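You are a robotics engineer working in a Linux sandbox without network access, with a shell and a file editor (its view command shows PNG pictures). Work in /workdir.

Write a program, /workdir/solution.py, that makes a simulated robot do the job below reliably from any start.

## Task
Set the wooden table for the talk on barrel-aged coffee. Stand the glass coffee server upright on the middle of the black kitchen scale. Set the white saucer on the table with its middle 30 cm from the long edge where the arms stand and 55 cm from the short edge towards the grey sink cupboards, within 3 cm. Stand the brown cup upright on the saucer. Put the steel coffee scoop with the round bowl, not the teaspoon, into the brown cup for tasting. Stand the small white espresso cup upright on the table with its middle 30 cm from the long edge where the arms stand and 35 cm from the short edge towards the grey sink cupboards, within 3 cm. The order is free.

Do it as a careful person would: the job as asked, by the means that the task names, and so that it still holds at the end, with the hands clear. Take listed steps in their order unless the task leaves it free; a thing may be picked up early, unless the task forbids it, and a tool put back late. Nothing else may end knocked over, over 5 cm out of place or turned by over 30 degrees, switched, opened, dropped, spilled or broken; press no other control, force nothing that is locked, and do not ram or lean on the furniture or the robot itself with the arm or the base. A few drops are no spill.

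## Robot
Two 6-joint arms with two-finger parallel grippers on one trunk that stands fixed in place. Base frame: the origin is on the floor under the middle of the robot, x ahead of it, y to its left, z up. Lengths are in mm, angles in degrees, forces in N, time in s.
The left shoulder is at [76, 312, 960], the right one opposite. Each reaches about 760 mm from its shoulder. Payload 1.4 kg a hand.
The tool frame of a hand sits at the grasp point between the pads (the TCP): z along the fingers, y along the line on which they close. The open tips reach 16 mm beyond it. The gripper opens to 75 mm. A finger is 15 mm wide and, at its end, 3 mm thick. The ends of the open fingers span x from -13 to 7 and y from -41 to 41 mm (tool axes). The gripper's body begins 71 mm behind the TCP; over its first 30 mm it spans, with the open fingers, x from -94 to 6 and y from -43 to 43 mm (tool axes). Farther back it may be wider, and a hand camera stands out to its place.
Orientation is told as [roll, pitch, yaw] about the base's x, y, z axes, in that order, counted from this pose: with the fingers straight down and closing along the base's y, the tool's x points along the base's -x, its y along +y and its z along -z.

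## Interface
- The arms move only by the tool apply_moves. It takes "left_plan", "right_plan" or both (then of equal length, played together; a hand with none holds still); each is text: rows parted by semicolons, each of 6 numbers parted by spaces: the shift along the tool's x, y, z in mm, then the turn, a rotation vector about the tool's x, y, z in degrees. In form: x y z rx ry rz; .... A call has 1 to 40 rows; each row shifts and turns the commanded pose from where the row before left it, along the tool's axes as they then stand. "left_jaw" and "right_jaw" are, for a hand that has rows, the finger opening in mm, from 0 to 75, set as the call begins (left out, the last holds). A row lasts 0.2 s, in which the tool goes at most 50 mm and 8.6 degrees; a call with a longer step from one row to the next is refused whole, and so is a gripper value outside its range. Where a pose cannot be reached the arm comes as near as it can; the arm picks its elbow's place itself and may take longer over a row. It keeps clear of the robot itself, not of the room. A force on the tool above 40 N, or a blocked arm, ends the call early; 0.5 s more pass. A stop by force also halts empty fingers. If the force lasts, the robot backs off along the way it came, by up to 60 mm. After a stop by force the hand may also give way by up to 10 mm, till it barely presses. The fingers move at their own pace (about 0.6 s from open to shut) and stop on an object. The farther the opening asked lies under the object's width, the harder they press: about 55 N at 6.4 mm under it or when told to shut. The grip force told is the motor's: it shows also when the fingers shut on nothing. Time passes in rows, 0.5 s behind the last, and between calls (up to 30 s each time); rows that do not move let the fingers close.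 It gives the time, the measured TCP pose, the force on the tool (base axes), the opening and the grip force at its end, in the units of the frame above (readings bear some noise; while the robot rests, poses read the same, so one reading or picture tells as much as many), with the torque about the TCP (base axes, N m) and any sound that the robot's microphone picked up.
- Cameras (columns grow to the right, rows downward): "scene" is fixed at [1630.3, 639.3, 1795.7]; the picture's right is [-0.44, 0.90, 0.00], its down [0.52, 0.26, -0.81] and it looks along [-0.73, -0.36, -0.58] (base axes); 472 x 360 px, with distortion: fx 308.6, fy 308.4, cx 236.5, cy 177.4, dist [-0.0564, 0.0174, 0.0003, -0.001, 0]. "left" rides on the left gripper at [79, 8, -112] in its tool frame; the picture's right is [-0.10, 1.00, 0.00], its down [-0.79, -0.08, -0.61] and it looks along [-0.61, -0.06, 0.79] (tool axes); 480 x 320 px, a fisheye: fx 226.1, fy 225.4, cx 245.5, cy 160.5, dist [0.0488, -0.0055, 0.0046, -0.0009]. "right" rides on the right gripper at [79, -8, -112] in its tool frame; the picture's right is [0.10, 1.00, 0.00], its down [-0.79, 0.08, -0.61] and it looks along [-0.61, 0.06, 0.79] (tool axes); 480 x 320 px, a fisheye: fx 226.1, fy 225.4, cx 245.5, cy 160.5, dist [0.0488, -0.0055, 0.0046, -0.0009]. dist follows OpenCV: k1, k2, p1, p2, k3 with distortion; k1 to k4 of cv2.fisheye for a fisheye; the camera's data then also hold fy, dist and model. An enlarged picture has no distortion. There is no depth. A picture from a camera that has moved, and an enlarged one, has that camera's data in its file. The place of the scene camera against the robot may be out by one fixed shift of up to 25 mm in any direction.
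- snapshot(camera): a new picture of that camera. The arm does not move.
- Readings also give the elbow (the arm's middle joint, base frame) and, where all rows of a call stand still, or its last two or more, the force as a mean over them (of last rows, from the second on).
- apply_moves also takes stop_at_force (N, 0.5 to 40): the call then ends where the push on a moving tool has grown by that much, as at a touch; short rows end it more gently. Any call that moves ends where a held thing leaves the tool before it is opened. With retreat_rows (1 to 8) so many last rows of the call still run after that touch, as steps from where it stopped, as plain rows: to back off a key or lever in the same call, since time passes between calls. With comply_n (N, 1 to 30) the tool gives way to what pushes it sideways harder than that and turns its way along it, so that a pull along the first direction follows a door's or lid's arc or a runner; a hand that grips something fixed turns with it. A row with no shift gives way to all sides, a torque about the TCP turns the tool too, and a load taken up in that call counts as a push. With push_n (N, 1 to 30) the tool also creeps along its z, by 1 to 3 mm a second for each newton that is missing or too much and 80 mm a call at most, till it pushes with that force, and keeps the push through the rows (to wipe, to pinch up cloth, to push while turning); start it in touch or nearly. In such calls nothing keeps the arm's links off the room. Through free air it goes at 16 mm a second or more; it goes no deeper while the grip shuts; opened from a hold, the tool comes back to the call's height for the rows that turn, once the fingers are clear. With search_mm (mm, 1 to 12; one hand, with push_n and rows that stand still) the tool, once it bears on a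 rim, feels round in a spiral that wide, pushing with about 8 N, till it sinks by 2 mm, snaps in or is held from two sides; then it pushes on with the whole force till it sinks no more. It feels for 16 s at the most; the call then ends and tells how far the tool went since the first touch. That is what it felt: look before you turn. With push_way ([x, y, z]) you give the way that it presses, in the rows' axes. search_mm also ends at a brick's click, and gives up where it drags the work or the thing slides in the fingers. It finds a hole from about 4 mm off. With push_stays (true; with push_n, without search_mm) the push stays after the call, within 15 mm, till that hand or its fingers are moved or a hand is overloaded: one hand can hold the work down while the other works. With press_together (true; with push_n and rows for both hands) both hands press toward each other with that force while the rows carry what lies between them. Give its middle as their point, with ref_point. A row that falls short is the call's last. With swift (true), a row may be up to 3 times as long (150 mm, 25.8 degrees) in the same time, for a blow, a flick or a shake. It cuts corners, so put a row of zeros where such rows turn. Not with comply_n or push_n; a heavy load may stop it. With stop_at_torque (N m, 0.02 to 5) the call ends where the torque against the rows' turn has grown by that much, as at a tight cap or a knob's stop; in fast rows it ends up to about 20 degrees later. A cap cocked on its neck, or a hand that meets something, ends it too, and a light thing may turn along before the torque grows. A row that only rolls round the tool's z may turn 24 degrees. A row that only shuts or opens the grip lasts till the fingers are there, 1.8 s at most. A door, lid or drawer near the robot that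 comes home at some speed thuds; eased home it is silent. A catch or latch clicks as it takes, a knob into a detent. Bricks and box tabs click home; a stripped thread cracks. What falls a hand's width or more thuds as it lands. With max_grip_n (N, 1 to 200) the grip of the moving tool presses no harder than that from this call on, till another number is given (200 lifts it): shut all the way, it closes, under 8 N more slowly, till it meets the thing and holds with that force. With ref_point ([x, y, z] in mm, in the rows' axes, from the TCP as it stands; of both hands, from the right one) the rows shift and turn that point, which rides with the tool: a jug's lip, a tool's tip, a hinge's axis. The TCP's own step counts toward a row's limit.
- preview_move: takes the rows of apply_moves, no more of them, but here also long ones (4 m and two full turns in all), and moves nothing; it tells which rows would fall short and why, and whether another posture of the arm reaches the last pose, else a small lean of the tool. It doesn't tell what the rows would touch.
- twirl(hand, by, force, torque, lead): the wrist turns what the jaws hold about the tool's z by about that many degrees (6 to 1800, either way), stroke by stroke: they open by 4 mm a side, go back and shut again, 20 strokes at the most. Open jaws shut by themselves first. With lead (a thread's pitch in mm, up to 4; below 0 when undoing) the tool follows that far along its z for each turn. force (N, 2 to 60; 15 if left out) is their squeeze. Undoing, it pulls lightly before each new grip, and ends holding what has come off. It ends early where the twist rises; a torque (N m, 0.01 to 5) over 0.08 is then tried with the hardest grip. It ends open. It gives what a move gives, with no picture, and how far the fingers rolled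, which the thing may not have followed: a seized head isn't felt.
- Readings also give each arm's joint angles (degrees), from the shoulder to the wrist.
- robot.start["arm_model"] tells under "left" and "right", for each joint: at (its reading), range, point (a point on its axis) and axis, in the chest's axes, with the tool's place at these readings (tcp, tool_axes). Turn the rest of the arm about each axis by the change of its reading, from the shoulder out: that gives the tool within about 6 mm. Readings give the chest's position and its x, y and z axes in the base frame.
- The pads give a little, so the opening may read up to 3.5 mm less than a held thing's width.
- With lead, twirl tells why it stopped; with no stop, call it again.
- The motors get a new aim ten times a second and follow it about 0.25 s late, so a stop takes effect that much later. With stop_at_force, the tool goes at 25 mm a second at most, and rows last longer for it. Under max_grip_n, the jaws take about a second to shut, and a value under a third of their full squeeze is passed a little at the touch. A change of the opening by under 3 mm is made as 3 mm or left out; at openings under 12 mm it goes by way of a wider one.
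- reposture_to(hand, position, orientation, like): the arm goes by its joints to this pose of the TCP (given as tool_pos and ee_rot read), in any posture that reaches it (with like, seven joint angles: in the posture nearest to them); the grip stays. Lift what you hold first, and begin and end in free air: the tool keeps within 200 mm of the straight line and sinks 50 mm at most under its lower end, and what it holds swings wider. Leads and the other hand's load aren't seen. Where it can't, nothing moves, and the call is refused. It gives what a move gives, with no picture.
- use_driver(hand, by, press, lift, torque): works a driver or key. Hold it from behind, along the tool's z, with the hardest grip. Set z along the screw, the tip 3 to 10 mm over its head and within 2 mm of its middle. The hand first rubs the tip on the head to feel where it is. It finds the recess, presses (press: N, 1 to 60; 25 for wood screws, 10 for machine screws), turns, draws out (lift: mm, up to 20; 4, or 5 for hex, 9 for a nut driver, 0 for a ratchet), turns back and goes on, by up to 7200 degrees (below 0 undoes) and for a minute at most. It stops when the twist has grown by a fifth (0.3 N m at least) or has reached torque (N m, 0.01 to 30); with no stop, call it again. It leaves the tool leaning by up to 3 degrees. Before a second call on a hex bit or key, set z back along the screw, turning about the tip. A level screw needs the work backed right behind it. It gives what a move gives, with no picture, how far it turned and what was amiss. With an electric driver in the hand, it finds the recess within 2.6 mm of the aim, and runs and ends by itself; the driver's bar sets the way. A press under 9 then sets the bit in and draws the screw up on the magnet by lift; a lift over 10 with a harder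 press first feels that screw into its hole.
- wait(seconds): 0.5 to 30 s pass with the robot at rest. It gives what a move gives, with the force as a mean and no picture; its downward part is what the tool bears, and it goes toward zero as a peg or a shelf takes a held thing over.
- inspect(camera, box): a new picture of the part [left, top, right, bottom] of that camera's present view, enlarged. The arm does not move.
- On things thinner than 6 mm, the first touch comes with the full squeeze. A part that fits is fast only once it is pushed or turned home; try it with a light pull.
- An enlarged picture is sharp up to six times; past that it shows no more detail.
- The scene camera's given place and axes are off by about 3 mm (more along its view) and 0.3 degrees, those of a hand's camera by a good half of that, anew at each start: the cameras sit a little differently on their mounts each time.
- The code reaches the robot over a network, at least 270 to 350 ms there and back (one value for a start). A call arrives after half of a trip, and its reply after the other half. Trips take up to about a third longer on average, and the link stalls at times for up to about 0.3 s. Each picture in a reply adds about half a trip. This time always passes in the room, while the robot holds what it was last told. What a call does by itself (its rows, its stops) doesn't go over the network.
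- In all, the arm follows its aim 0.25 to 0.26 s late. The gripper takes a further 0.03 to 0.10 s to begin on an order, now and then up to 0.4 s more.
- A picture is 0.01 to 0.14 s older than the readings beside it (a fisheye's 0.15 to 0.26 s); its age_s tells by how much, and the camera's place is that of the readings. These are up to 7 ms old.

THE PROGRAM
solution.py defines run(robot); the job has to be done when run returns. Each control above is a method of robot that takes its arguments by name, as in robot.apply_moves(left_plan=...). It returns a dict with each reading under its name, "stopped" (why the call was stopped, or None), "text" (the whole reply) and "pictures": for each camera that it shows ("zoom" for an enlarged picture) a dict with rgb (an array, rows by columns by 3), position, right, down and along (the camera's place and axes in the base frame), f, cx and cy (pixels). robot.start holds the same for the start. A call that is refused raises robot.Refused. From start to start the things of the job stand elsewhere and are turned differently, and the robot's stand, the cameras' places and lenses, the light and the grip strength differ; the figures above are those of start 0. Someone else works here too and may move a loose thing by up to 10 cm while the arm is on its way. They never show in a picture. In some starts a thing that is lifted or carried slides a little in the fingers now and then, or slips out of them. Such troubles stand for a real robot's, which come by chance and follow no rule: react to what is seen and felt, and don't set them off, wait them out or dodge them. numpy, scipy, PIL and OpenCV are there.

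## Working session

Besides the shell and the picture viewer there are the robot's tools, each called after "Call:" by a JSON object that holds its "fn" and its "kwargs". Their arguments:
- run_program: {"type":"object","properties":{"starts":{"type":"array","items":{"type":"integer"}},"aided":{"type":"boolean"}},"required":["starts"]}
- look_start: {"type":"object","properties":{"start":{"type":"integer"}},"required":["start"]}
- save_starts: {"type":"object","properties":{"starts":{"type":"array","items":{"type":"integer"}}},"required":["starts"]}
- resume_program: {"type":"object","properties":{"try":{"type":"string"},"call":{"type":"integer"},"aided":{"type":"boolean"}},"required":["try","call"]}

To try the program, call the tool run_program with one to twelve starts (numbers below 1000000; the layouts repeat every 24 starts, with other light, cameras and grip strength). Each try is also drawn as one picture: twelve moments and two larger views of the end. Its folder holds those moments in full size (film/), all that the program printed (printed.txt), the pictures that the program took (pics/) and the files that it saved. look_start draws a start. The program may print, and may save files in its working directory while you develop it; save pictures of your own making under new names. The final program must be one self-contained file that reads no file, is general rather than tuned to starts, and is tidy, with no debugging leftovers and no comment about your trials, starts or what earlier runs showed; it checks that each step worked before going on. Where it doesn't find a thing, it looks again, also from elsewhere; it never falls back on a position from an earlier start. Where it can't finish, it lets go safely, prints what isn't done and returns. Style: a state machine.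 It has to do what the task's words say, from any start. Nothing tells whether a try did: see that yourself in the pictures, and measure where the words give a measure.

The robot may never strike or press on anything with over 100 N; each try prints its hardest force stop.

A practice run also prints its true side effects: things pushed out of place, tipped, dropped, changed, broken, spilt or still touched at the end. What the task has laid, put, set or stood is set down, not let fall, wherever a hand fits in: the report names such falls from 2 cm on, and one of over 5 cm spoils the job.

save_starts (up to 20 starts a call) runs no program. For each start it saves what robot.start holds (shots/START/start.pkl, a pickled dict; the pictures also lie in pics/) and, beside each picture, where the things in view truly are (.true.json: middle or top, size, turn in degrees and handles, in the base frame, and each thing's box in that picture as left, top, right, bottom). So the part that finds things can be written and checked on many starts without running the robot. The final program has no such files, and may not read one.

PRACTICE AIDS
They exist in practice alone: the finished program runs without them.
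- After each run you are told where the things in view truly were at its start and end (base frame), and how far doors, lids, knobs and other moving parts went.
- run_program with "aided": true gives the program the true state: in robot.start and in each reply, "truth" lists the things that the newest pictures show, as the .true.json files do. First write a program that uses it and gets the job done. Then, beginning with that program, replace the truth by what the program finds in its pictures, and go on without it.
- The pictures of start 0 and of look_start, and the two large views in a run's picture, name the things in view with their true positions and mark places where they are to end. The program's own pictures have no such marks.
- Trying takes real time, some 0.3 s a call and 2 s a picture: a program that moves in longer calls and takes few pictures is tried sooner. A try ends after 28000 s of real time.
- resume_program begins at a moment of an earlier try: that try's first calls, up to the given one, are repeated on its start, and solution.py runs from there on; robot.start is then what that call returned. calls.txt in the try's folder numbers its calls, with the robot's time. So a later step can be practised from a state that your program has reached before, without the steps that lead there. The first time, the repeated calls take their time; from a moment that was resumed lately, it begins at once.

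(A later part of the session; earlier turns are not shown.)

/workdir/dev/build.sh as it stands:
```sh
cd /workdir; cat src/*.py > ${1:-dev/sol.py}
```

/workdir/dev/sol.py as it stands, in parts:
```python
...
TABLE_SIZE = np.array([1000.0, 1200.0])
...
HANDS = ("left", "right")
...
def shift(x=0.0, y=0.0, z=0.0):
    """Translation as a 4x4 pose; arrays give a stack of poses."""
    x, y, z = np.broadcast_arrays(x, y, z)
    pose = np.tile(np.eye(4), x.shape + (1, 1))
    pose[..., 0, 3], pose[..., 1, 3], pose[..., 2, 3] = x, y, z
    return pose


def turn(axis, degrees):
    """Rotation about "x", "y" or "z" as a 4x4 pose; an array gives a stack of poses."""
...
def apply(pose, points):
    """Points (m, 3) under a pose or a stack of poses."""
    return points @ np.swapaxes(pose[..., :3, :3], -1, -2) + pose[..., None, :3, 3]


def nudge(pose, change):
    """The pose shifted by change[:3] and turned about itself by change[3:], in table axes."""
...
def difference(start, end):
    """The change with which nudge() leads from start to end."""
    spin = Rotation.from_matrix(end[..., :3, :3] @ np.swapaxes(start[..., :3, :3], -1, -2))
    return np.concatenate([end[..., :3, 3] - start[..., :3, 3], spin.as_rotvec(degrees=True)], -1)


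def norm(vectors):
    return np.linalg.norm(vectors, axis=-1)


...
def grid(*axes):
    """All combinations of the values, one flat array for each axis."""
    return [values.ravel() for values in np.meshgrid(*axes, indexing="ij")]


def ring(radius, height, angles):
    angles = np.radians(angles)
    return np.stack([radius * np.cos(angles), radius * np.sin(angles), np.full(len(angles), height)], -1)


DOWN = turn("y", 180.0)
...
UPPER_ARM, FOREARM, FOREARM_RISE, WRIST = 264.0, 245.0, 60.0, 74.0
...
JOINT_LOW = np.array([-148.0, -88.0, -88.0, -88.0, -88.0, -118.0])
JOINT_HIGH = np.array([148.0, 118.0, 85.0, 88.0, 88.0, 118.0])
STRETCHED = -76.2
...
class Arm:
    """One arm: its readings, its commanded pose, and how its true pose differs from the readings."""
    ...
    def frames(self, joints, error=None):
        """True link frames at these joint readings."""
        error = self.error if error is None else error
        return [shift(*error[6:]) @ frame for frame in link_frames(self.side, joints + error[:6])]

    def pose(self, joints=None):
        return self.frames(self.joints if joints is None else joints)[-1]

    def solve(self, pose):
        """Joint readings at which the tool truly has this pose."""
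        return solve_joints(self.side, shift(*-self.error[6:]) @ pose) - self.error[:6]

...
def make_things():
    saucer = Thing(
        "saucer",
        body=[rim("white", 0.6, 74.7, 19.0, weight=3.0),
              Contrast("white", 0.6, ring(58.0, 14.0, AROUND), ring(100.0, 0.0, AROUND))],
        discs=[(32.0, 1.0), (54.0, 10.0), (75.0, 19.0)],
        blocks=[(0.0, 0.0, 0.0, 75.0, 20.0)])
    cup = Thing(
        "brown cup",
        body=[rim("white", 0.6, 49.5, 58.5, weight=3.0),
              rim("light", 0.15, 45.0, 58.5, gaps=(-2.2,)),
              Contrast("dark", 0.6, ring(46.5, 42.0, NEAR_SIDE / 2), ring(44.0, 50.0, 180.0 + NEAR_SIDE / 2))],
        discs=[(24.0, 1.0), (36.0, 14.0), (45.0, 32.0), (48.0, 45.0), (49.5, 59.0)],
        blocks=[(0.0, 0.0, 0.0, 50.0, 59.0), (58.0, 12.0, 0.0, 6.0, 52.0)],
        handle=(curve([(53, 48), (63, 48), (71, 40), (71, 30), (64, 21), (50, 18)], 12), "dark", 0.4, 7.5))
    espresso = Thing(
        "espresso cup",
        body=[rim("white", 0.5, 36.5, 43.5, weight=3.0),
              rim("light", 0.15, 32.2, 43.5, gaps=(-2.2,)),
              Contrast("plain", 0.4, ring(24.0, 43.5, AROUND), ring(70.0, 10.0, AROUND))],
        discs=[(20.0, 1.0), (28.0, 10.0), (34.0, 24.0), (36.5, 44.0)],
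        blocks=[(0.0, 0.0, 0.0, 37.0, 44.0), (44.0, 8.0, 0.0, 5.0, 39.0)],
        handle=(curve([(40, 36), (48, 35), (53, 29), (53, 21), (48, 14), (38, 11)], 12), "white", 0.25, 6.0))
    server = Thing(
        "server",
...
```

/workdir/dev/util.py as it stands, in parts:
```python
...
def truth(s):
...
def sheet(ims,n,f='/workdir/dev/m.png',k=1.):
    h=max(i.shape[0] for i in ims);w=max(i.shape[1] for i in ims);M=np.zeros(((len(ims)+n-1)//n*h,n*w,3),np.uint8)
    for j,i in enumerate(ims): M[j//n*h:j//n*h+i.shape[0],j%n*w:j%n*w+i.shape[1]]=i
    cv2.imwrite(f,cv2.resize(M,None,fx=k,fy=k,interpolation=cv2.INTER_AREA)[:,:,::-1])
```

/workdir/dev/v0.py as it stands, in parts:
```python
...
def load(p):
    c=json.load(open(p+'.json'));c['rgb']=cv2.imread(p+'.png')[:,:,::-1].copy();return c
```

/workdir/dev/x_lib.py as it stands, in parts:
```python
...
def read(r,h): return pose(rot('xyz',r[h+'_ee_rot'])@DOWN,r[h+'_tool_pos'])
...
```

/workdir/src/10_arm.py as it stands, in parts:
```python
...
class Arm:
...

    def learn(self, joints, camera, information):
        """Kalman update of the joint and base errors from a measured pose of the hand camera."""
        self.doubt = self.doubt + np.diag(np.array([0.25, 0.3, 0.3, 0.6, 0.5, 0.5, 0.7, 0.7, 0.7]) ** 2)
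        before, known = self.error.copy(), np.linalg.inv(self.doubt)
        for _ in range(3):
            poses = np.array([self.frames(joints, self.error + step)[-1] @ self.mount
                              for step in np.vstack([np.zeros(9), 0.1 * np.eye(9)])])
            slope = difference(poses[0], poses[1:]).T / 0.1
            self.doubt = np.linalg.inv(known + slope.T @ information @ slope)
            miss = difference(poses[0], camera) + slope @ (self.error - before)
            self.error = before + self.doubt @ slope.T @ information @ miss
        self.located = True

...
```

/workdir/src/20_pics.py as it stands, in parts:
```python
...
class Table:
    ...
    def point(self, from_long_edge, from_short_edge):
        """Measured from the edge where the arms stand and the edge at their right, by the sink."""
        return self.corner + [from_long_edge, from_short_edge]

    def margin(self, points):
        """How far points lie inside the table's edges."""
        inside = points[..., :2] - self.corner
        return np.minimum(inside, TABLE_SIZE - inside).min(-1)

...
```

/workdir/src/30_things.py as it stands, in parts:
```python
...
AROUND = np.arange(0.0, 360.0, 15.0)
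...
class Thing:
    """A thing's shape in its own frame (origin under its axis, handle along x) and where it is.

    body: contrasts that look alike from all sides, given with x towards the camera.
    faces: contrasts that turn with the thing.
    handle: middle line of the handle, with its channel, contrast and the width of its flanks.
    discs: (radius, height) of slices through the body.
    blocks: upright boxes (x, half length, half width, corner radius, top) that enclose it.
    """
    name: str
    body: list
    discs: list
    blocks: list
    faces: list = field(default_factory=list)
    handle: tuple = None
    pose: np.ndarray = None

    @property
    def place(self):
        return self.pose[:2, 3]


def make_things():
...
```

```bash
cd /workdir && cat > src/50_plan.py <<'E'


# ---------------------------------------------------------------- ways to hold the things

@dataclass
class Grips:
    """Ways to hold a thing: tool poses in its frame, at the hold and just before it, and their costs."""
    holds: np.ndarray
    entries: np.ndarray
    costs: np.ndarray
    opening: float


def leaning(tilt, lowest=None):
    """Tool pose with the fingers tilted from the vertical towards +x, their lowest corner at a height."""
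    angle = np.radians(tilt)
    height = 0.0 if lowest is None else lowest + 16.0 * np.cos(angle) + 7.0 * abs(np.sin(angle))
    return shift(z=height) @ turn("y", -np.asarray(tilt)) @ DOWN


def wall_grips(radius, height, flare, depth):
    """A cup is pinched by its wall, away from the handle, with the fingers tilted along the wall."""
    around, way, tilt = grid(np.arange(60.0, 301.0, 15.0), [-90.0, 90.0], [0.0, 15.0, 30.0, 40.0, 48.0, 56.0])
    wall = turn("z", around) @ shift(radius, 0.0, height) @ turn("y", flare) @ turn("z", way)
    holds = wall @ shift(-9.0 * (1.0 - tilt / 50.0)) @ leaning(tilt, -depth)
    return Grips(holds, shift(z=depth + 18.0) @ holds, 0.2 * ((tilt - 30.0) / 26.0) ** 2, 34.0)


def rim_grips():
    """The saucer is pinched by its rim, one finger under it, with the fingers along its slope."""
    around, roll = grid(np.arange(0.0, 360.0, 7.5), [-90.0, 90.0])
    hold = leaning(62.0) @ turn("z", roll)
    return Grips(turn("z", around) @ shift(-62.0, 0.0, 23.0) @ hold,
                 turn("z", around) @ shift(-102.0, 0.0, 31.0) @ hold, 0.0 * roll, 27.0)


def handle_grips():
    """The server is held by the bow of its handle, from outside or, with the hand turned, from above."""
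    tilt = np.array([45.0, 55.0, 65.0, -15.0, 0.0, 15.0])
    roll = np.array([0.0, 0.0, 0.0, 180.0, 180.0, 180.0])
    tip = np.array([60.0, 60.0, 60.0, 76.0, 66.0, 64.0])
    holds = shift(tip, 0.0, 62.0) @ turn("z", 180.0) @ leaning(tilt) @ turn("z", roll) @ shift(z=-16.0)
    return Grips(holds, holds @ shift(z=-45.0), np.array([0.1, 0.0, 0.2, 0.8, 0.5, 0.5]), 44.0)


def stem_grips():
    """The scoop is held across its handle, near the end."""
    way, tilt = grid([0.0, 180.0], [-30.0, -15.0, 0.0, 15.0, 30.0, 45.0])
    holds = shift(100.0) @ turn("z", way) @ shift(-10.0 * np.sin(np.radians(tilt))) @ leaning(tilt, 1.5)
    return Grips(holds, holds @ shift(z=-40.0), 0.1 * (tilt / 45.0) ** 2, 36.0)


# ---------------------------------------------------------------- room to move

def hand_balls(gap):
    """Balls (x, y, z, radius) in the tool frame that fill the fingers, and those that fill the rest."""
    fingers = [(x, side * (gap / 2 + radius), z, radius)
               for z, radius, xs in ((14.0, 2.0, (-6.0, 5.0)), (-5.0, 4.5, (-25.0, 2.0)),
                                     (-28.0, 8.0, (-48.0, -24.0, -1.0)), (-56.0, 12.0, (-78.0, -42.0, -6.0)))
               for x in xs for side in (-1, 1)]
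    rail = [(x, y, -86.0, 18.0) for x in (-78.0, -44.0, -10.0) for y in (-28.0, 28.0)]
    rest = [(-44.0, 0.0, -120.0, 36.0), (-44.0, 0.0, -166.0, 44.0),
            (10.0, 0.0, -120.0, 14.0), (45.0, 0.0, -120.0, 14.0), (84.0, 0.0, -118.0, 27.0)]
    return np.array(fingers), np.array(rail + rest)


UPPER_ARM_BALLS = np.array([(0.0, 0.0, z, 44.0) for z in np.linspace(0.0, UPPER_ARM, 6)])
FOREARM_BALLS = np.array([(x, 0.0, FOREARM_RISE, 40.0) for x in np.linspace(45.0, FOREARM, 5)])


def carry_balls(pose, balls):
    moved = apply(pose, balls[:, :3])
    return np.concatenate([moved, np.broadcast_to(balls[:, 3:], moved.shape[:-1] + (1,))], -1)


def thing_balls(thing):
    points = [ring(radius, height, AROUND[::2]) for radius, height in thing.discs]
    points += [thing.handle[0][::3]] if thing.handle else []
    return np.pad(np.vstack(points), ((0, 0), (0, 1)), constant_values=2.0)


def block_distance(thing, points):
    """Distance of points, given in the thing's frame, from its blocks; below zero inside."""
    x, y, z = np.moveaxis(points.astype(np.float32), -1, 0)
    least = np.inf
    for middle, length, width, radius, top in thing.blocks:
        side = np.hypot((abs(x - middle) - length).clip(0.0), (abs(y) - width).clip(0.0)) - radius
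        least = np.minimum(least, np.hypot(side.clip(0.0), (z - top).clip(0.0)) + np.maximum(side, z - top).clip(None, 0.0))
    return least


def clearance(balls, things):
    """For each set of balls, the least room between it and the things."""
    least = np.full(balls.shape[:-2], 200.0)
    for thing in things:
        distance = block_distance(thing, apply(np.linalg.inv(thing.pose), balls[..., :3]))
        least = np.minimum(least, (distance - balls[..., 3]).min(-1))
    return least


def arm_balls(arm, joints, gap):
    """The fingers' balls, and those of the rest of the hand and of the arm, at these joint readings."""
    shoulder, elbow, _, _, tool = arm.frames(joints)
    fingers, rest = (carry_balls(tool, balls) for balls in hand_balls(gap))
    return fingers, np.concatenate([rest, carry_balls(elbow, FOREARM_BALLS), carry_balls(shoulder, UPPER_ARM_BALLS)], -2)


def arm_clearance(arm, joints, gap, things, touched=()):
    """Room between the arm and the things, the table and itself; the fingers may touch some things."""
    fingers, rest = arm_balls(arm, joints, gap)
    camera, upper_arm = rest[..., 10:11, :], rest[..., -len(UPPER_ARM_BALLS):, :]
    own = (norm(upper_arm[..., :3] - camera[..., :3]) - upper_arm[..., 3] - camera[..., 3]).min(-1)
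    table = (rest[..., :11, 2] - rest[..., :11, 3]).min(-1)
    return np.min([own, table + 10.0, clearance(rest, things),
                   clearance(fingers, [thing for thing in things if thing not in touched])], 0)


def slack(joints):
    """Degrees that are left to the nearest joint limit or to a nearly stretched elbow; -1 out of reach."""
    left = np.minimum(joints - JOINT_LOW, JOINT_HIGH - joints).min(-1)
    return np.nan_to_num(np.minimum(left, 0.6 * (joints[..., 2] - STRETCHED - 14.0)), nan=-1.0)


def shortfall(value, least, ample):
    """A cost that is 0 at an ample value, 1 at the least one and infinite below."""
    return np.where(value < least, np.inf, ((ample - value).clip(0.0) / (ample - least)) ** 2)


def raised(joints, degrees):
    return joints - np.multiply.outer(degrees, [0.0, 1.0, 0.0, 0.0, 0.0, 0.0])


def hovering(joints):
    """The posture from which the hand comes down to this one."""
    return raised(joints, 7.0)


def route(arm, start, end, gap, things):
    """Waypoints for an empty hand from one posture to another, and the room that they leave."""
    ways = [np.array([start, (2 * start + end) / 3, (start + 2 * end) / 3, end])]
    for first, last in itertools.product((0.0, 12.0, 24.0, 36.0), repeat=2):
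        ways.append(np.array([start, raised(start, first), raised(end, last), end]))
    ways = np.array(ways)
    share = np.linspace(0.1, 0.9, 7)[:, None, None, None]
    samples = ways[:, :-1] * (1 - share) + ways[:, 1:] * share
    lowest = arm_balls(arm, samples, gap)[0][..., 2].min(-1)
    room = np.minimum(arm_clearance(arm, samples, gap, things), lowest)
    length = abs(np.diff(ways, axis=1)).max(-1).sum(-1)
    best = np.argmin((((60.0 - room).clip(0.0) / 30.0) ** 4).mean((0, 2)) + length / 200.0)
    return ways[best, 1:], room[:, best].min()


# ---------------------------------------------------------------- planning one thing's way

@dataclass
class Transfer:
    """One pick and place: who holds the thing how, where it goes, and by which poses."""
    thing: Thing
    arm: Arm
    hold: np.ndarray
    entry: np.ndarray
    goal: np.ndarray
    support: Thing
    way: np.ndarray
    cost: float
    final: bool = True


def hold_costs(arm, thing, poses, others, support=None):
    """Costs, by pose of the thing and by grip, of coming to it and holding it there."""
    grips = thing.grips
    tools = poses[:, None] @ grips.holds
    held, entered = arm.solve(tools), arm.solve(poses[:, None] @ grips.entries)
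    costs = shortfall(np.minimum(slack(held), slack(entered) + 2.0), 1.0, 14.0)
    reached = np.nonzero(np.isfinite(costs))
    joints = np.stack([held[reached], entered[reached], hovering(entered[reached])])
    room = arm_clearance(arm, joints, grips.opening, others, [support]).min(0, initial=200.0)
    costs[reached] += shortfall(room, 8.0, 40.0)
    return costs


def ways_between(thing, start, goal):
    """Possible ways of a thing: up, across at some height and with some bow, and down; and their costs."""
    ends, middle, bow = grid([0.0, 35.0, 70.0], [0.0, 30.0, 65.0, 110.0], [0.0, -70.0, 70.0, -140.0, 140.0, -220.0, 220.0])
    share = np.linspace(0.0, 1.0, 17)
    change = difference(start, goal)
    level = nudge(start, share[:, None] * change)
    across = np.array([-change[1], change[0]]) / (norm(change[:2]) + 20.0)
    arch = np.sin(np.pi * share)
    first, last = start[2, 3] + thing.lift * (1.0 if start[2, 3] > 3.0 else 0.0), goal[2, 3] + thing.lift * (goal[2, 3] > 3.0)
    first, last = max(first, start[2, 3] + 25.0), max(last, goal[2, 3] + 25.0)
    rise = np.interp(share, [0.0, 0.6, 1.0], [first, max(first, last), last]) - level[:, 2, 3]
    rise = rise + ends[:, None] + middle[:, None] * np.minimum(1.0, 1.6 * arch)
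    aside = bow[:, None] * arch
    return shift(aside * across[0], aside * across[1], rise) @ level, (ends + middle) / 110.0 + abs(bow) / 400.0


def best_way(arm, thing, hold, start, goal, others, table):
    """The cheapest way on which this arm can carry the thing, and its cost."""
    ways, costs = ways_between(thing, start, goal)
    joints = arm.solve(ways @ hold)
    ends = arm.solve(np.array([start, goal]) @ hold)
    steps = np.diff(joints, axis=1, prepend=np.tile(ends[0], (len(ways), 1, 1)), append=np.tile(ends[1], (len(ways), 1, 1)))
    costs = costs + 0.5 * shortfall(slack(joints).min(1), 0.0, 10.0)
    usable = np.isfinite(costs) & (abs(steps).max((1, 2)) < 30.0) & (table.margin(ways[..., :3, 3]).min(1) > 20.0)
    if not usable.any():
        return None, np.inf
    ways, joints, costs = ways[usable], joints[usable], costs[usable]
    room = np.minimum(arm_clearance(arm, joints, 10.0, others), clearance(carry_balls(ways, thing_balls(thing)), others))
    costs = costs + shortfall(room.min(1), 8.0, 30.0)
    return ways[np.argmin(costs)], costs.min()


def best_transfer(arms, table, thing, goals, goal_costs, others, support=None):
    """The best single pick and place of the thing to one of the goal poses, or None."""
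    options = []
    for arm in arms:
        pick = hold_costs(arm, thing, thing.pose[None], others, thing.rests_on)[0] + thing.grips.costs
        if np.isfinite(pick).any():
            swing = abs(difference(thing.pose, goals)[:, 5]) if thing.turns else 0.0
            costs = hold_costs(arm, thing, goals, others, support) + pick + (goal_costs + swing / 400.0)[:, None]
            order = np.argsort(costs, axis=None)[:60]
            options += [(costs.flat[k], arm, *np.unravel_index(k, costs.shape)) for k in order if np.isfinite(costs.flat[k])]
    best = None
    for count, (cost, arm, goal, grip) in enumerate(sorted(options, key=lambda option: option[0])):
        if best is not None and (cost > best.cost or count > 25):
            break
        hold, entry = thing.grips.holds[grip], thing.grips.entries[grip]
        way, more = best_way(arm, thing, hold, thing.pose, goals[goal], others, table)
        if cost + more < (np.inf if best is None else best.cost):
            best = Transfer(thing, arm, hold, entry, goals[goal], support, way, cost + more)
    return best
E
cat >> src/50_plan.py <<'E'


def free_spots(table, thing, others, kept_free):
    """Poses on the bare table where the thing can wait, clear of the others and of the given balls."""
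    yaws = np.arange(0.0, 360.0, 30.0) if thing.handle else [0.0]
    x, y, yaw = grid(np.arange(60.0, 360.0, 50.0), np.arange(100.0, TABLE_SIZE[1] - 99.0, 50.0), yaws)
    spots = shift(x + table.corner[0], y + table.corner[1]) @ turn("z", yaw)
    balls = carry_balls(spots, thing_balls(thing))
    room = np.minimum(clearance(balls, others), table.margin(balls).min(-1) + 10.0)
    if len(kept_free):
        inside = block_distance(thing, apply(np.linalg.inv(spots), kept_free[:, :3])) - kept_free[:, 3]
        room = np.minimum(room, inside.min(-1))
    costs = shortfall(room, 25.0, 60.0) + norm(spots[:, :2, 3] - thing.place) / 500.0
    keep = np.argsort(costs)[:min(np.isfinite(costs).sum(), 60000 // len(thing.grips.holds))]
    return spots[keep], costs[keep]


def best_relay(arms, table, thing, goals, goal_costs, others, support):
    """The best move to a spot from which a new grip, or the other arm, reaches the goal; or None."""
    spots, costs = free_spots(table, thing, others, thing_balls(thing)[:0])
    onward = np.full(len(spots), np.inf)
    for arm in arms:
        finish = (hold_costs(arm, thing, goals, others, support) + goal_costs[:, None]).min(0) + thing.grips.costs
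        if np.isfinite(finish).any():
            onward = np.minimum(onward, (hold_costs(arm, thing, spots, others) + finish).min(1))
    useful = np.isfinite(onward)
    if not useful.any():
        return None
    transfer = best_transfer(arms, table, thing, spots[useful], (costs + 2.0 * onward)[useful], others)
    if transfer:
        transfer.final = False
    return transfer
E
python3 - <<'E'
s=open('/workdir/src/30_things.py').read()
s=s.replace('''    pose: np.ndarray = None

''','''    pose: np.ndarray = None
    rests_on: object = None
    grips: object = None
    lift: float = 25.0
    turns: bool = True

''')
open('/workdir/src/30_things.py','w').write(s)
E
bash dev/build.sh; cat > dev/t9.py <<'E'
from util import *
class TB(Table):
    def __init__(s,c): s.corner=c
class R:pass
def setup(s):
    r=R();r.start=pickle.load(open(f'/workdir/shots/{s}/start.pkl','rb'));arms=[Arm(r,h) for h in HANDS]
    tr,c=truth(s);things=make_things()
    for t in things:t.pose=tr[t.name]
    saucer,cup,esp,server,scale,scoop=things
    saucer.grips=rim_grips();cup.grips=wall_grips(47.5,59,8,22);esp.grips=wall_grips(34.7,44,12,19);server.grips=handle_grips();scoop.grips=stem_grips()
    cup.lift=28;server.lift=25;scoop.lift=72;saucer.turns=True
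    return arms,TB(c),things
def upright(p,z,step=15.):
    g=shift(p[0],p[1],z)@turn('z',np.arange(0,360,step));return g,np.zeros(len(g))
def in_cup(cup):
    az,roll=grid(np.arange(0,360,15.),[-75.,-50.,-25.,0.,25.,50.,75.])
    pitch=26.-14.*np.cos(np.radians(roll))+6
    g=shift(*cup.pose[:3,3])@turn('z',az)@shift(-10,0,33)@turn('y',-pitch)@turn('x',roll)@turn('y',-9.4)@shift(z=-12)
    return g,(roll/75)**2
if __name__=='__main__':
  for s in map(int,sys.argv[1:]) if len(sys.argv)>1 else range(24):
    arms,tb,things=setup(s);saucer,cup,esp,server,scale,scoop=things;done=set();out=[];t0=time.time()
    for it in range(9):
        jobs=[]
        if server not in done: jobs.append((server,*upright(apply(scale.pose,np.array([[18.,0,0]]))[0],18.,10.),scale))
        if saucer not in done: jobs.append((saucer,*upright(tb.point(300,550),0.,7.5),None))
        elif cup not in done: jobs.append((cup,*upright(saucer.place,9.),saucer))
        elif scoop not in done: jobs.append((scoop,*in_cup(cup),cup))
        if esp not in done: jobs.append((esp,*upright(tb.point(300,350),0.),None))
        if not jobs:break
        best=None
        for fn in(best_transfer,best_relay):
            ps=[]
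            for t,g,c,sup in jobs:
                oth=[o for o in things if o is not t]
                c=c+shortfall(clearance(carry_balls(g,thing_balls(t)),[o for o in oth if o is not sup and o is not getattr(sup,'rests_on',None)]),10,40)
                ok=np.isfinite(c)
                p=fn(arms,tb,t,g[ok],c[ok],oth,sup) if ok.any() else None
                if p:ps.append(p)
            if ps: best=min(ps,key=lambda p:p.cost);break
        if best is None: out.append('STUCK '+','.join(j[0].name for j in jobs));break
        t=best.thing;tilt=np.degrees(np.arccos(-(best.goal@best.hold)[2,2]))
        out.append('%s%s %s %.1f t%.0f h%.0f'%(t.name[:5],'' if best.final else '*',best.arm.hand[0],best.cost,tilt,best.way[:,2,3].max()))
        t.pose=best.goal;t.rests_on=best.support
        if best.final:done.add(t)
    print(s,' | '.join(out),'%.1fs'%(time.time()-t0))
E
python3 dev/t9.py
```

```text
0 espre l 0.0 t41 h25 | STUCK server,saucer 0.4s
1 espre r 0.0 t41 h25 | serve l 0.5 t45 h78 | sauce l 0.2 t62 h25 | brown r 0.4 t49 h72 | scoop l 1.2 t82 h112 1.7s
2 espre r 0.0 t41 h25 | serve l 0.5 t45 h78 | sauce l 0.6 t62 h25 | brown l 0.4 t41 h72 | STUCK scoop 1.4s
3 espre r 0.0 t41 h25 | STUCK server,saucer 0.1s
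4 espre r 0.0 t41 h25 | serve l 0.3 t55 h78 | sauce l 0.4 t62 h25 | brown r 0.6 t56 h72 | scoop l 1.2 t74 h112 1.8s
5 espre r 0.0 t41 h25 | STUCK server,saucer 0.2s
6 espre r 0.0 t41 h25 | STUCK server,saucer 0.2s
7 espre r 0.7 t49 h25 | serve l 0.7 t65 h43 | sauce r 0.5 t62 h25 | brown r 0.6 t56 h72 | STUCK scoop 1.0s
8 espre r 0.0 t41 h25 | serve l 0.3 t55 h78 | sauce l 0.2 t62 h25 | brown r 0.4 t49 h72 | scoop l 1.1 t82 h112 1.9s
9 espre r 0.0 t41 h25 | STUCK server,saucer 0.2s
10 espre r 0.0 t41 h25 | serve l 0.6 t45 h43 | sauce l 0.3 t62 h25 | brown r 0.6 t56 h72 | scoop l 1.3 t82 h112 1.2s
11 espre r 0.0 t41 h25 | sauce l 0.3 t62 h25 | brown l 0.4 t41 h72 | serve* l 1.2 t15 h25 | serve l 0.4 t55 h78 | STUCK scoop 1.6s
12 espre r 0.1 t49 h25 | STUCK server,saucer 0.3s
13 espre r 0.1 t49 h25 | serve l 0.3 t55 h78 | sauce l 0.3 t62 h25 | brown l 0.4 t49 h72 | scoop l 0.6 t51 h108 1.0s
14 espre r 0.2 t49 h25 | STUCK server,saucer 0.2s
15 espre r 0.0 t32 h25 | serve l 0.3 t55 h78 | sauce l 0.3 t62 h25 | brown l 0.4 t41 h72 | scoop l 0.6 t51 h108 2.3s
16 espre r 0.0 t41 h25 | STUCK server,saucer 0.4s
17 espre r 0.0 t41 h25 | sauce* l 3.3 t62 h55 | sauce r 1.1 t62 h60 | brown l 0.4 t41 h72 | scoop l 1.3 t50 h170 | STUCK server 2.0s
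18 espre r 0.0 t41 h25 | STUCK server,saucer 0.4s
19 espre r 0.0 t32 h25 | serve* r 1.2 t45 h25 | serve l 0.3 t55 h78 | sauce l 0.2 t62 h25 | brown r 0.4 t41 h72 | scoop l 1.5 t82 h112 1.7s
20 espre r 0.0 t41 h25 | STUCK server,saucer 0.2s
21 espre r 0.0 t41 h25 | STUCK server,saucer 0.3s
22 espre r 0.0 t41 h25 | serve l 0.3 t55 h78 | sauce l 0.3 t62 h25 | brown l 0.6 t56 h72 | scoop l 0.6 t51 h108 1.5s
23 espre r 0.0 t32 h25 | STUCK server,saucer 0.5s
```

```bash
cd /workdir && cat > dev/plan_view.py <<'E'
from t9 import *
def view(things,tb,label,balls=None,k=.26):
    im=np.full((270,350,3),255,np.uint8)
    P=lambda p:(int(round((950-p[1]-(325-(tb.corner[1]+600)))*k)),int(round((1000-p[0])*k)))
    cv2.rectangle(im,P(tb.corner),P(tb.corner+TABLE_SIZE),(230,200,150),1)
    for y in(300,-300):
        cv2.circle(im,P((60,y)),6,(0,0,0),-1);cv2.circle(im,P((60,y)),int(544*k),(200,200,255),1)
    for g,r in((tb.point(300,550),75),(tb.point(300,350),37)):cv2.circle(im,P(g),int(r*k),(0,200,0),1)
    col={'saucer':(160,160,160),'brown cup':(160,80,0),'espresso cup':(0,160,220),'server':(0,0,0),'scale':(90,90,90),'scoop':(200,0,200)}
    for t in things:
        if t.faces:
            cv2.polylines(im,[np.array([P(p) for p in apply(t.pose,np.array([[110,85,0],[110,-85,0],[-110,-85,0],[-110,85,0.]]))])],True,col[t.name],1)
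        else: cv2.circle(im,P(t.place),int(max(r for r,z in t.discs)*k),col[t.name],2)
        if t.handle:
            h=apply(t.pose,t.handle[0]);cv2.polylines(im,[np.array([P(p) for p in h])],False,col[t.name],3)
    if balls is not None:
        for b in balls: cv2.circle(im,P(b),max(1,int(b[3]*k)),(255,0,0),1)
    cv2.putText(im,label,(4,14),0,.5,(255,0,0),1);return im
if __name__=='__main__':
    ims=[]
    for s in range(24):
        arms,tb,things=setup(s);ims.append(view(things,tb,str(s)))
    sheet(ims,5)
E
python3 dev/plan_view.py
```

```text
(no output)
```

View /workdir/dev/m.png

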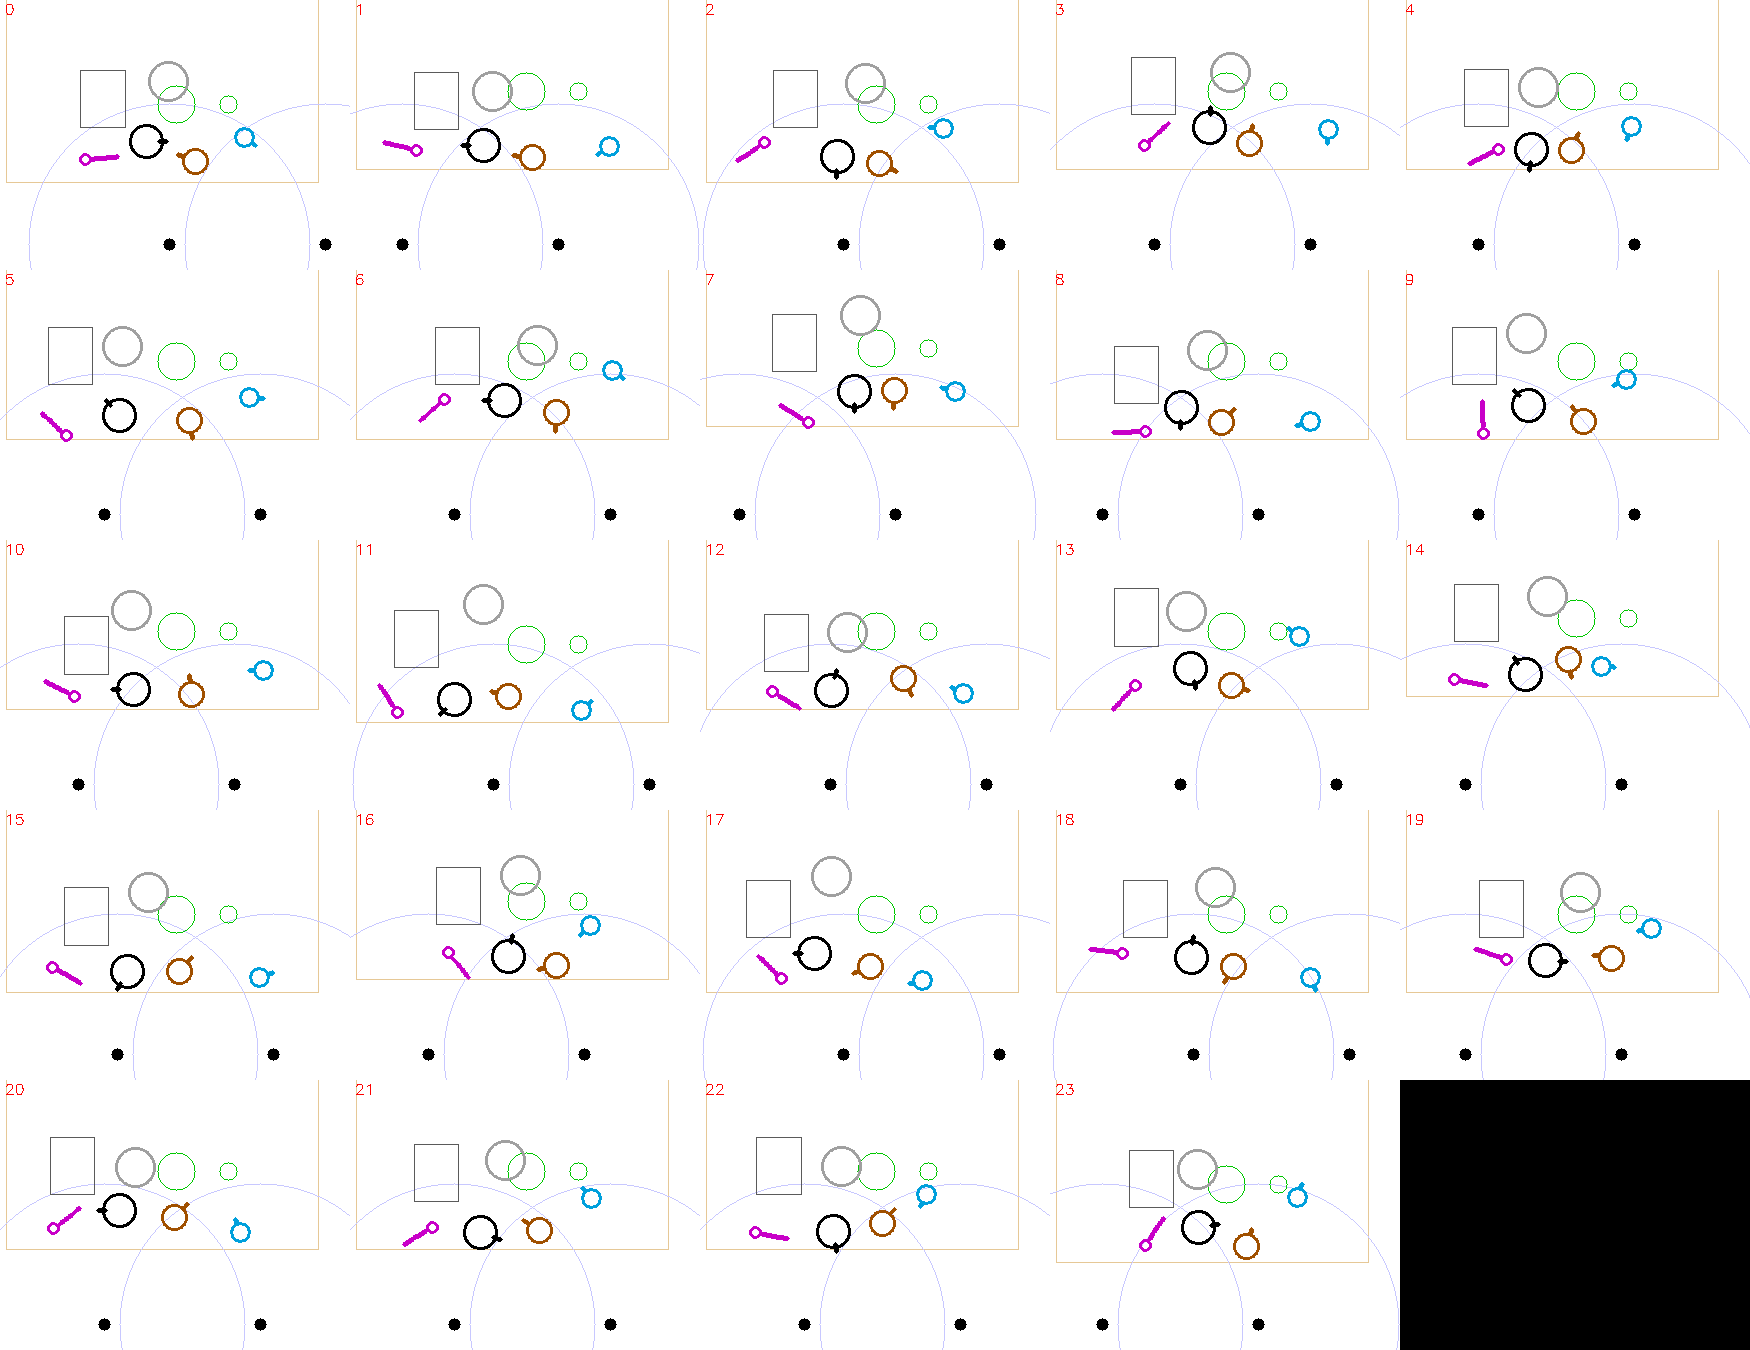

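```bash
cd /workdir && python3 - <<'E'
s=open('src/10_arm.py').read()
s=s.replace('''    def learn(self''','''    def solve_near(self, pose):
        """Like solve, but the tool leans forward by up to 9 degrees where the wrist cannot bend further down."""
        joints, leaned, lean = self.solve(pose), np.array(pose), 0.0
        for _ in range(3):
            lean = np.clip(lean + 0.8 * np.nan_to_num(joints[..., 3] - JOINT_HIGH[3] + 4.0), 0.0, 9.0)
            if not np.any(lean):
                break
            swing = np.nan_to_num(joints[..., 0])
            leaned[..., :3, :3] = (turn("z", swing) @ turn("y", -lean) @ turn("z", -swing) @ pose)[..., :3, :3]
            joints = self.solve(leaned)
        return joints

    def learn(self''')
open('src/10_arm.py','w').write(s)
s=open('src/50_plan.py').read()
a=s.index('def handle_grips');b=s.index('def stem_grips')
s=s[:a]+'''def handle_grips():
    """The server is held by the bow of its handle: from outside or, with the hand turned round, from above."""
    tilt, roll, tip, costs = np.array([(45, 0, 60, 0.1), (55, 0, 60, 0.0), (65, 0, 60, 0.1), (74, 0, 60, 0.4),
                                       (-24, 180, 85, 0.7), (-15, 180, 78, 0.6), (0, 180, 68, 0.5), (20, 180, 64, 0.5)]).T
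    holds = shift(tip, 0.0, 64.0) @ turn("z", 180.0) @ leaning(tilt) @ turn("z", roll) @ shift(z=-16.0)
    return Grips(holds, holds @ shift(z=np.where(roll, -55.0, -45.0)), costs, 44.0)


'''+s[b:]
s=s.replace("held, entered = arm.solve(tools), arm.solve(poses[:, None] @ grips.entries)\n    costs = shortfall(np.minimum(slack(held), slack(entered) + 2.0), 1.0, 14.0)\n    reached = np.nonzero(np.isfinite(costs))\n    joints = np.stack([held[reached], entered[reached], hovering(entered[reached])])\n    room = arm_clearance(arm, joints, grips.opening, others, [support]).min(0, initial=200.0)\n    costs[reached] += shortfall(room, 8.0, 40.0)",
"""held = arm.solve(tools)
    costs = shortfall(slack(held), 1.0, 14.0)
    reached = np.nonzero(np.isfinite(costs))
    entered = arm.solve_near(poses[reached[0]] @ grips.entries[reached[1]])
    joints = np.nan_to_num(np.stack([held[reached], entered, hovering(entered)]))
    room = arm_clearance(arm, joints, grips.opening, others, [support]).min(0, initial=200.0)
    costs[reached] += shortfall(room, 8.0, 40.0) + shortfall(slack(entered), 0.0, 3.0)""")
s=s.replace("    joints = arm.solve(ways @ hold)\n","    joints = arm.solve_near(ways @ hold)\n")
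a=s.index('def best_relay')
s=s[:a]+'''def best_relay(arms, table, thing, goals, goal_costs, others, support):
    """The best move to a spot from which new grips, or the other arm, lead on to the goal; or None."""
    spots, costs = free_spots(table, thing, others, thing_balls(thing)[:0])
    holds = np.hstack([hold_costs(arm, thing, spots, others) + thing.grips.costs / 2 for arm in arms])
    finish = np.hstack([hold_costs(arm, thing, goals, others, support) + thing.grips.costs / 2 for arm in arms])
    onward = (holds + (finish + goal_costs[:, None]).min(0)).min(1, initial=np.inf)
    onward = np.minimum(onward, (holds + (holds + (costs + onward)[:, None]).min(0, initial=np.inf)).min(1) + 3.0)
    useful = np.isfinite(onward)
    transfer = best_transfer(arms, table, thing, spots[useful], (costs + 1.5 * onward)[useful], others)
    if transfer:
        transfer.final = False
    return transfer


def swept_balls(transfer):
    """Balls that fill the room which a transfer takes up."""
    arm, thing = transfer.arm, transfer.thing
    ends = np.array([thing.pose, transfer.goal])
    poses = np.concatenate([ends, transfer.way[::2]])
    joints = arm.solve_near(np.concatenate([poses @ transfer.hold, ends @ transfer.entry]))
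    balls = np.concatenate([part.reshape(-1, 4) for part in (*arm_balls(arm, joints, thing.grips.opening),
                                                             carry_balls(poses, thing_balls(thing)))])
    return balls[balls[:, 2] - balls[:, 3] < 150.0]
'''
open('src/50_plan.py','w').write(s)
s=open('dev/t9.py').read()
s=s.replace("        if best is None: out","""        if best is None:
            ps=[]
            for t,g,c0,sup in jobs:
                for b in (cup,esp,scoop,server,saucer):
                    if b is t or b is sup or b in done:continue
                    oth=[o for o in things if o is not t and o is not b]
                    c=c0+shortfall(clearance(carry_balls(g,thing_balls(t)),[o for o in oth if o is not sup and o is not getattr(sup,'rests_on',None)]),10,40)
                    ok=np.isfinite(c)
                    if not ok.any():continue
                    p=best_transfer(arms,tb,t,g[ok],c[ok],oth,sup) or best_relay(arms,tb,t,g[ok],c[ok],oth,sup)
                    if p:
                        o2=[o for o in things if o is not b]
                        sp,sc=free_spots(tb,b,o2,swept_balls(p))
                        q=best_transfer(arms,tb,b,sp,sc,o2)
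                        if q:q.final=False;q.cost+=p.cost;ps.append(q)
            if ps:best=min(ps,key=lambda p:p.cost);out.append('B')
        if best is None: out""").replace('range(9)','range(11)')
open('dev/t9.py','w').write(s)
E
bash dev/build.sh; python3 dev/t9.py
```

```text
0 espre l 0.0 t41 h25 | serve* l 2.7 t20 h25 | serve l 0.8 t45 h43 | sauce l 0.5 t62 h25 | brown l 0.3 t31 h72 | scoop l 0.3 t24 h105 1.6s
1 espre r 0.0 t41 h25 | serve l 0.5 t45 h78 | sauce l 0.2 t62 h25 | brown r 0.4 t49 h72 | scoop l 1.2 t82 h112 1.8s
2 espre r 0.0 t41 h25 | serve l 0.5 t45 h78 | sauce l 0.6 t62 h25 | brown l 0.4 t41 h72 | scoop* l 0.8 t30 h25 | scoop l 0.5 t50 h105 1.7s
3 espre r 0.0 t41 h25 | STUCK server,saucer 0.9s
4 espre r 0.0 t41 h25 | serve l 0.3 t55 h78 | sauce l 0.4 t62 h25 | brown r 0.6 t49 h37 | scoop l 1.2 t74 h112 2.0s
5 espre r 0.0 t41 h25 | serve* l 2.7 t15 h25 | serve l 0.4 t55 h73 | sauce l 0.2 t62 h25 | brown l 0.6 t56 h72 | STUCK scoop 2.1s
6 espre r 0.0 t41 h25 | serve l 0.9 t45 h78 | sauce l 0.2 t62 h25 | brown l 0.6 t56 h72 | scoop l 0.7 t46 h108 1.4s
7 espre r 0.3 t49 h25 | serve l 0.6 t65 h43 | sauce r 0.5 t62 h25 | brown r 0.6 t56 h72 | STUCK scoop 1.5s
8 espre r 0.0 t41 h25 | serve l 0.3 t55 h78 | sauce l 0.2 t62 h25 | brown r 0.4 t49 h72 | scoop l 1.1 t82 h112 2.0s
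9 espre r 0.0 t41 h25 | STUCK server,saucer 1.0s
10 espre r 0.0 t41 h25 | serve l 0.5 t45 h43 | sauce l 0.3 t62 h25 | brown r 0.5 t49 h37 | scoop l 1.1 t82 h112 1.4s
11 espre r 0.0 t41 h25 | sauce l 0.3 t62 h25 | brown l 0.4 t41 h72 | serve l 0.7 t45 h73 | scoop* l 0.8 t30 h25 | scoop l 0.4 t50 h105 2.3s
12 espre r 0.1 t49 h25 | serve* l 2.5 t15 h25 | serve l 0.3 t55 h73 | sauce l 0.2 t62 h25 | brown l 0.4 t49 h72 | scoop l 0.6 t51 h108 1.7s
13 espre r 0.1 t49 h25 | serve l 0.3 t55 h78 | sauce l 0.3 t62 h25 | brown l 0.4 t49 h72 | scoop l 0.6 t51 h108 1.4s
14 espre r 0.1 t49 h25 | B | brown* r 0.9 t31 h25 | sauce r 0.2 t62 h25 | brown r 0.7 t56 h37 | scoop* l 2.0 t0 h25 | scoop l 3.3 t74 h177 | STUCK server 2.2s
15 espre r 0.0 t32 h25 | serve l 0.3 t55 h78 | sauce l 0.3 t62 h25 | brown l 0.4 t41 h72 | scoop l 0.6 t51 h108 2.4s
16 espre r 0.0 t41 h25 | B | brown* r 1.1 t31 h25 | sauce r 0.6 t62 h25 | brown r 0.5 t49 h37 | scoop r 1.2 t46 h138 | STUCK server 3.2s
17 espre r 0.0 t41 h25 | serve* l 2.2 t24 h25 | serve l 1.0 t45 h43 | sauce l 0.3 t62 h25 | brown l 0.4 t41 h72 | scoop l 0.4 t50 h105 1.8s
18 espre r 0.0 t41 h25 | serve* l 1.5 t15 h25 | serve l 0.5 t55 h73 | sauce l 0.6 t62 h25 | brown l 0.4 t41 h72 | scoop* l 1.0 t45 h25 | scoop l 0.5 t50 h105 2.3s
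19 espre r 0.0 t32 h25 | serve* r 1.1 t45 h25 | serve l 0.3 t55 h78 | sauce l 0.2 t62 h25 | brown r 0.4 t41 h72 | scoop l 1.4 t82 h112 1.9s
20 espre r 0.0 t41 h25 | B | brown* r 0.9 t31 h25 | sauce r 0.2 t62 h25 | brown r 1.1 t56 h37 | scoop l 1.9 t68 h108 | STUCK server 2.5s
21 espre r 0.0 t41 h25 | serve* r 0.6 t45 h25 | serve l 0.3 t55 h43 | sauce l 0.3 t62 h25 | brown l 0.6 t56 h72 | scoop l 0.6 t46 h108 1.9s
22 espre r 0.0 t41 h25 | serve l 0.3 t55 h78 | sauce l 0.3 t62 h25 | brown l 0.6 t56 h72 | scoop l 0.6 t51 h108 1.9s
23 espre r 0.0 t32 h25 | serve r 1.4 t55 h73 | sauce l 0.2 t62 h25 | brown r 0.4 t41 h72 | scoop l 2.0 t89 h112 1.3s
```

```bash
cd /workdir && python3 - <<'E'
s=open('src/50_plan.py').read()
a=s.index('def handle_grips');b=s.index('def stem_grips')
s=s[:a]+'''def handle_grips():
    """The server is held by the bow of its handle: across it, or with one finger through it."""
    tilt, roll, tip, costs = np.array([(45, 0, 60, 0.1), (55, 0, 60, 0.0), (65, 0, 60, 0.1), (74, 0, 60, 0.4),
                                       (-24, 180, 85, 0.7), (-15, 180, 78, 0.6), (0, 180, 68, 0.5), (20, 180, 64, 0.5)]).T
    across = shift(tip, 0.0, 64.0) @ turn("z", 180.0) @ leaning(tilt) @ turn("z", roll) @ shift(z=-16.0)
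    way, skew, slope = grid([-1.0, 1.0], [-20.0, 0.0, 15.0], [52.0, 62.0, 72.0])
    through = shift(78.0, 0.0, 72.0) @ turn("y", -8.0) @ turn("z", way * (90.0 - skew)) @ leaning(slope) @ shift(5.0, 0.0, -3.0)
    holds = np.concatenate([across, through])
    back = np.r_[np.where(roll, 55.0, 45.0), 40.0 + 0 * way]
    return Grips(holds, holds @ shift(z=-back), np.r_[costs, 0.8 + abs(skew) / 40.0], 44.0)


'''+s[b:]
open('src/50_plan.py','w').write(s)
E
bash dev/build.sh; python3 dev/t9.py 0 3 5 9 12 14 16 17 18 19 20 21 23; cat > dev/t10.py <<'E'
from t9 import *
for s in (5,7):
    arms,tb,things=setup(s);saucer,cup,esp,server,scale,scoop=things
    saucer.pose=shift(*tb.point(300,550));cup.pose=shift(*tb.point(300,550),9);server.pose=scale.pose@shift(18,0,18)@turn('z',180);esp.pose=shift(*tb.point(300,350))
    oth=things[:5];g,c=in_cup(cup)
    for a in arms:
        print(s,a.hand,'pick',hold_costs(a,scoop,scoop.pose[None],oth)[0],'place',(hold_costs(a,scoop,g,oth,cup)+c[:,None]).min(0))
    print(a.solve(scoop.pose@scoop.grips.holds)[:0],arms[0].solve(scoop.pose@scoop.grips.holds))
E
python3 dev/t10.py
```

```text
0 espre l 0.0 t41 h25 | serve l 1.2 t52 h73 | sauce l 0.5 t62 h25 | brown l 0.3 t31 h72 | scoop l 0.3 t24 h105 1.6s
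3 espre r 0.0 t41 h25 | serve l 2.0 t54 h73 | sauce l 0.2 t62 h25 | brown l 0.6 t56 h72 | scoop l 1.5 t68 h108 0.8s
5 espre r 0.0 t41 h25 | serve l 1.4 t52 h73 | sauce l 0.2 t62 h25 | brown l 0.6 t56 h72 | STUCK scoop 1.3s
9 espre r 0.0 t41 h25 | serve l 1.5 t52 h43 | sauce l 0.3 t62 h25 | brown r 0.6 t49 h37 | scoop l 1.4 t82 h112 0.9s
12 espre r 0.1 t49 h25 | serve l 1.4 t52 h73 | sauce l 0.2 t62 h25 | brown l 0.4 t49 h72 | scoop l 0.6 t51 h108 1.4s
14 espre r 0.1 t49 h25 | serve l 1.8 t60 h43 | B | brown* r 0.6 t31 h25 | sauce r 0.2 t62 h25 | brown r 0.7 t56 h37 | scoop l 1.3 t82 h112 1.7s
16 espre r 0.0 t41 h25 | serve l 1.9 t64 h73 | sauce l 0.2 t62 h25 | brown r 0.5 t49 h37 | scoop r 0.8 t46 h108 1.1s
17 espre r 0.0 t41 h25 | serve l 1.3 t62 h78 | sauce l 0.3 t62 h25 | brown l 0.4 t41 h72 | scoop l 0.4 t50 h105 1.3s
18 espre r 0.0 t41 h25 | serve l 1.9 t54 h43 | sauce l 0.6 t62 h25 | brown l 0.4 t41 h72 | scoop* l 1.0 t45 h25 | scoop l 0.5 t50 h105 1.8s
19 espre r 0.0 t32 h25 | serve l 1.1 t52 h78 | sauce l 0.2 t62 h25 | brown r 0.4 t41 h72 | scoop l 1.4 t68 h108 1.5s
20 espre r 0.0 t41 h25 | serve l 1.2 t52 h73 | sauce l 0.3 t62 h25 | brown l 0.6 t56 h72 | scoop l 1.0 t68 h108 1.2s
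21 espre r 0.0 t41 h25 | serve l 1.1 t52 h78 | sauce l 0.3 t62 h25 | brown l 0.6 t56 h72 | scoop l 0.6 t46 h108 1.8s
23 espre r 0.0 t32 h25 | serve r 1.4 t55 h73 | sauce l 0.2 t62 h25 | brown r 0.4 t41 h72 | scoop l 2.0 t89 h112 1.5s
5 left pick [inf inf 0.5 0.  0.  0.2 inf inf inf inf inf inf] place [0.4 0.4 0.4 0.8 inf inf inf 1.4 0.6 0.4 0.4 0.4]
5 right pick [inf inf inf inf inf inf inf inf inf inf inf inf] place [0.4 0.4 0.4 0.8 inf inf inf 1.5 0.7 0.4 0.4 0.4]
[] [[ 34.3   nan   nan   nan  -6.3 -11. ]
 [ 33.4   nan   nan   nan  -3.5 -13.2]
 [ 32.1  50.6 -43.6  83.1   0.  -14.9]
 [ 30.5  31.8 -13.1  56.9   4.2 -16. ]
 [ 28.5  18.5   9.2  33.6   9.1 -16.1]
 [ 26.2   9.   28.2   9.8  14.5 -15. ]
 [ 24.1   7.4  33.7  21.   11.2 159.9]
 [ 26.5  15.2  15.8  44.9   5.2 160.2]
 [ 28.8  27.1  -4.9  67.8  -0.  161.8]
 [ 30.7  43.4 -32.   93.1  -4.2 164.3]
 [ 32.3   nan   nan   nan  -7.3 167.2]
 [ 33.5   nan   nan   nan  -9.5 170.4]]
7 left pick [inf 0.5 0.1 0.  0.  0.3 0.  0.  0.  0.3 inf inf] place [inf inf inf inf inf inf inf inf inf inf inf inf]
7 right pick [inf inf inf inf inf 0.2 inf inf inf inf inf inf] place [0.4 0.4 0.4 0.8 inf inf inf 1.4 0.6 0.4 0.4 0.4]
[] [[ -8.7  58.3 -47.9  92.4 -27.3 -63.5]
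 [-13.   49.5 -38.   83.5 -14.2 -70.4]
 [-18.3  43.5 -31.1  77.7   0.  -76.3]
 [-24.2  40.1 -27.   74.8  14.9 -81.9]
 [-30.2  39.4 -24.5  74.   30.  -87.9]
 [-35.9  41.6 -23.9  76.2  44.9 -95.5]
 [-40.1  43.5 -21.3  72.5  29.7  80.7]
 [-35.2  40.4 -22.3  72.8  15.   86.7]
 [-29.4  39.8 -25.   75.1  -0.   92.6]
 [-23.4  42.  -30.2  80.5 -14.8  98.9]
 [-17.5  47.4 -38.1  88.9 -29.  106.6]
 [-12.4  57.1 -50.8 102.4 -41.8 116.8]]
```

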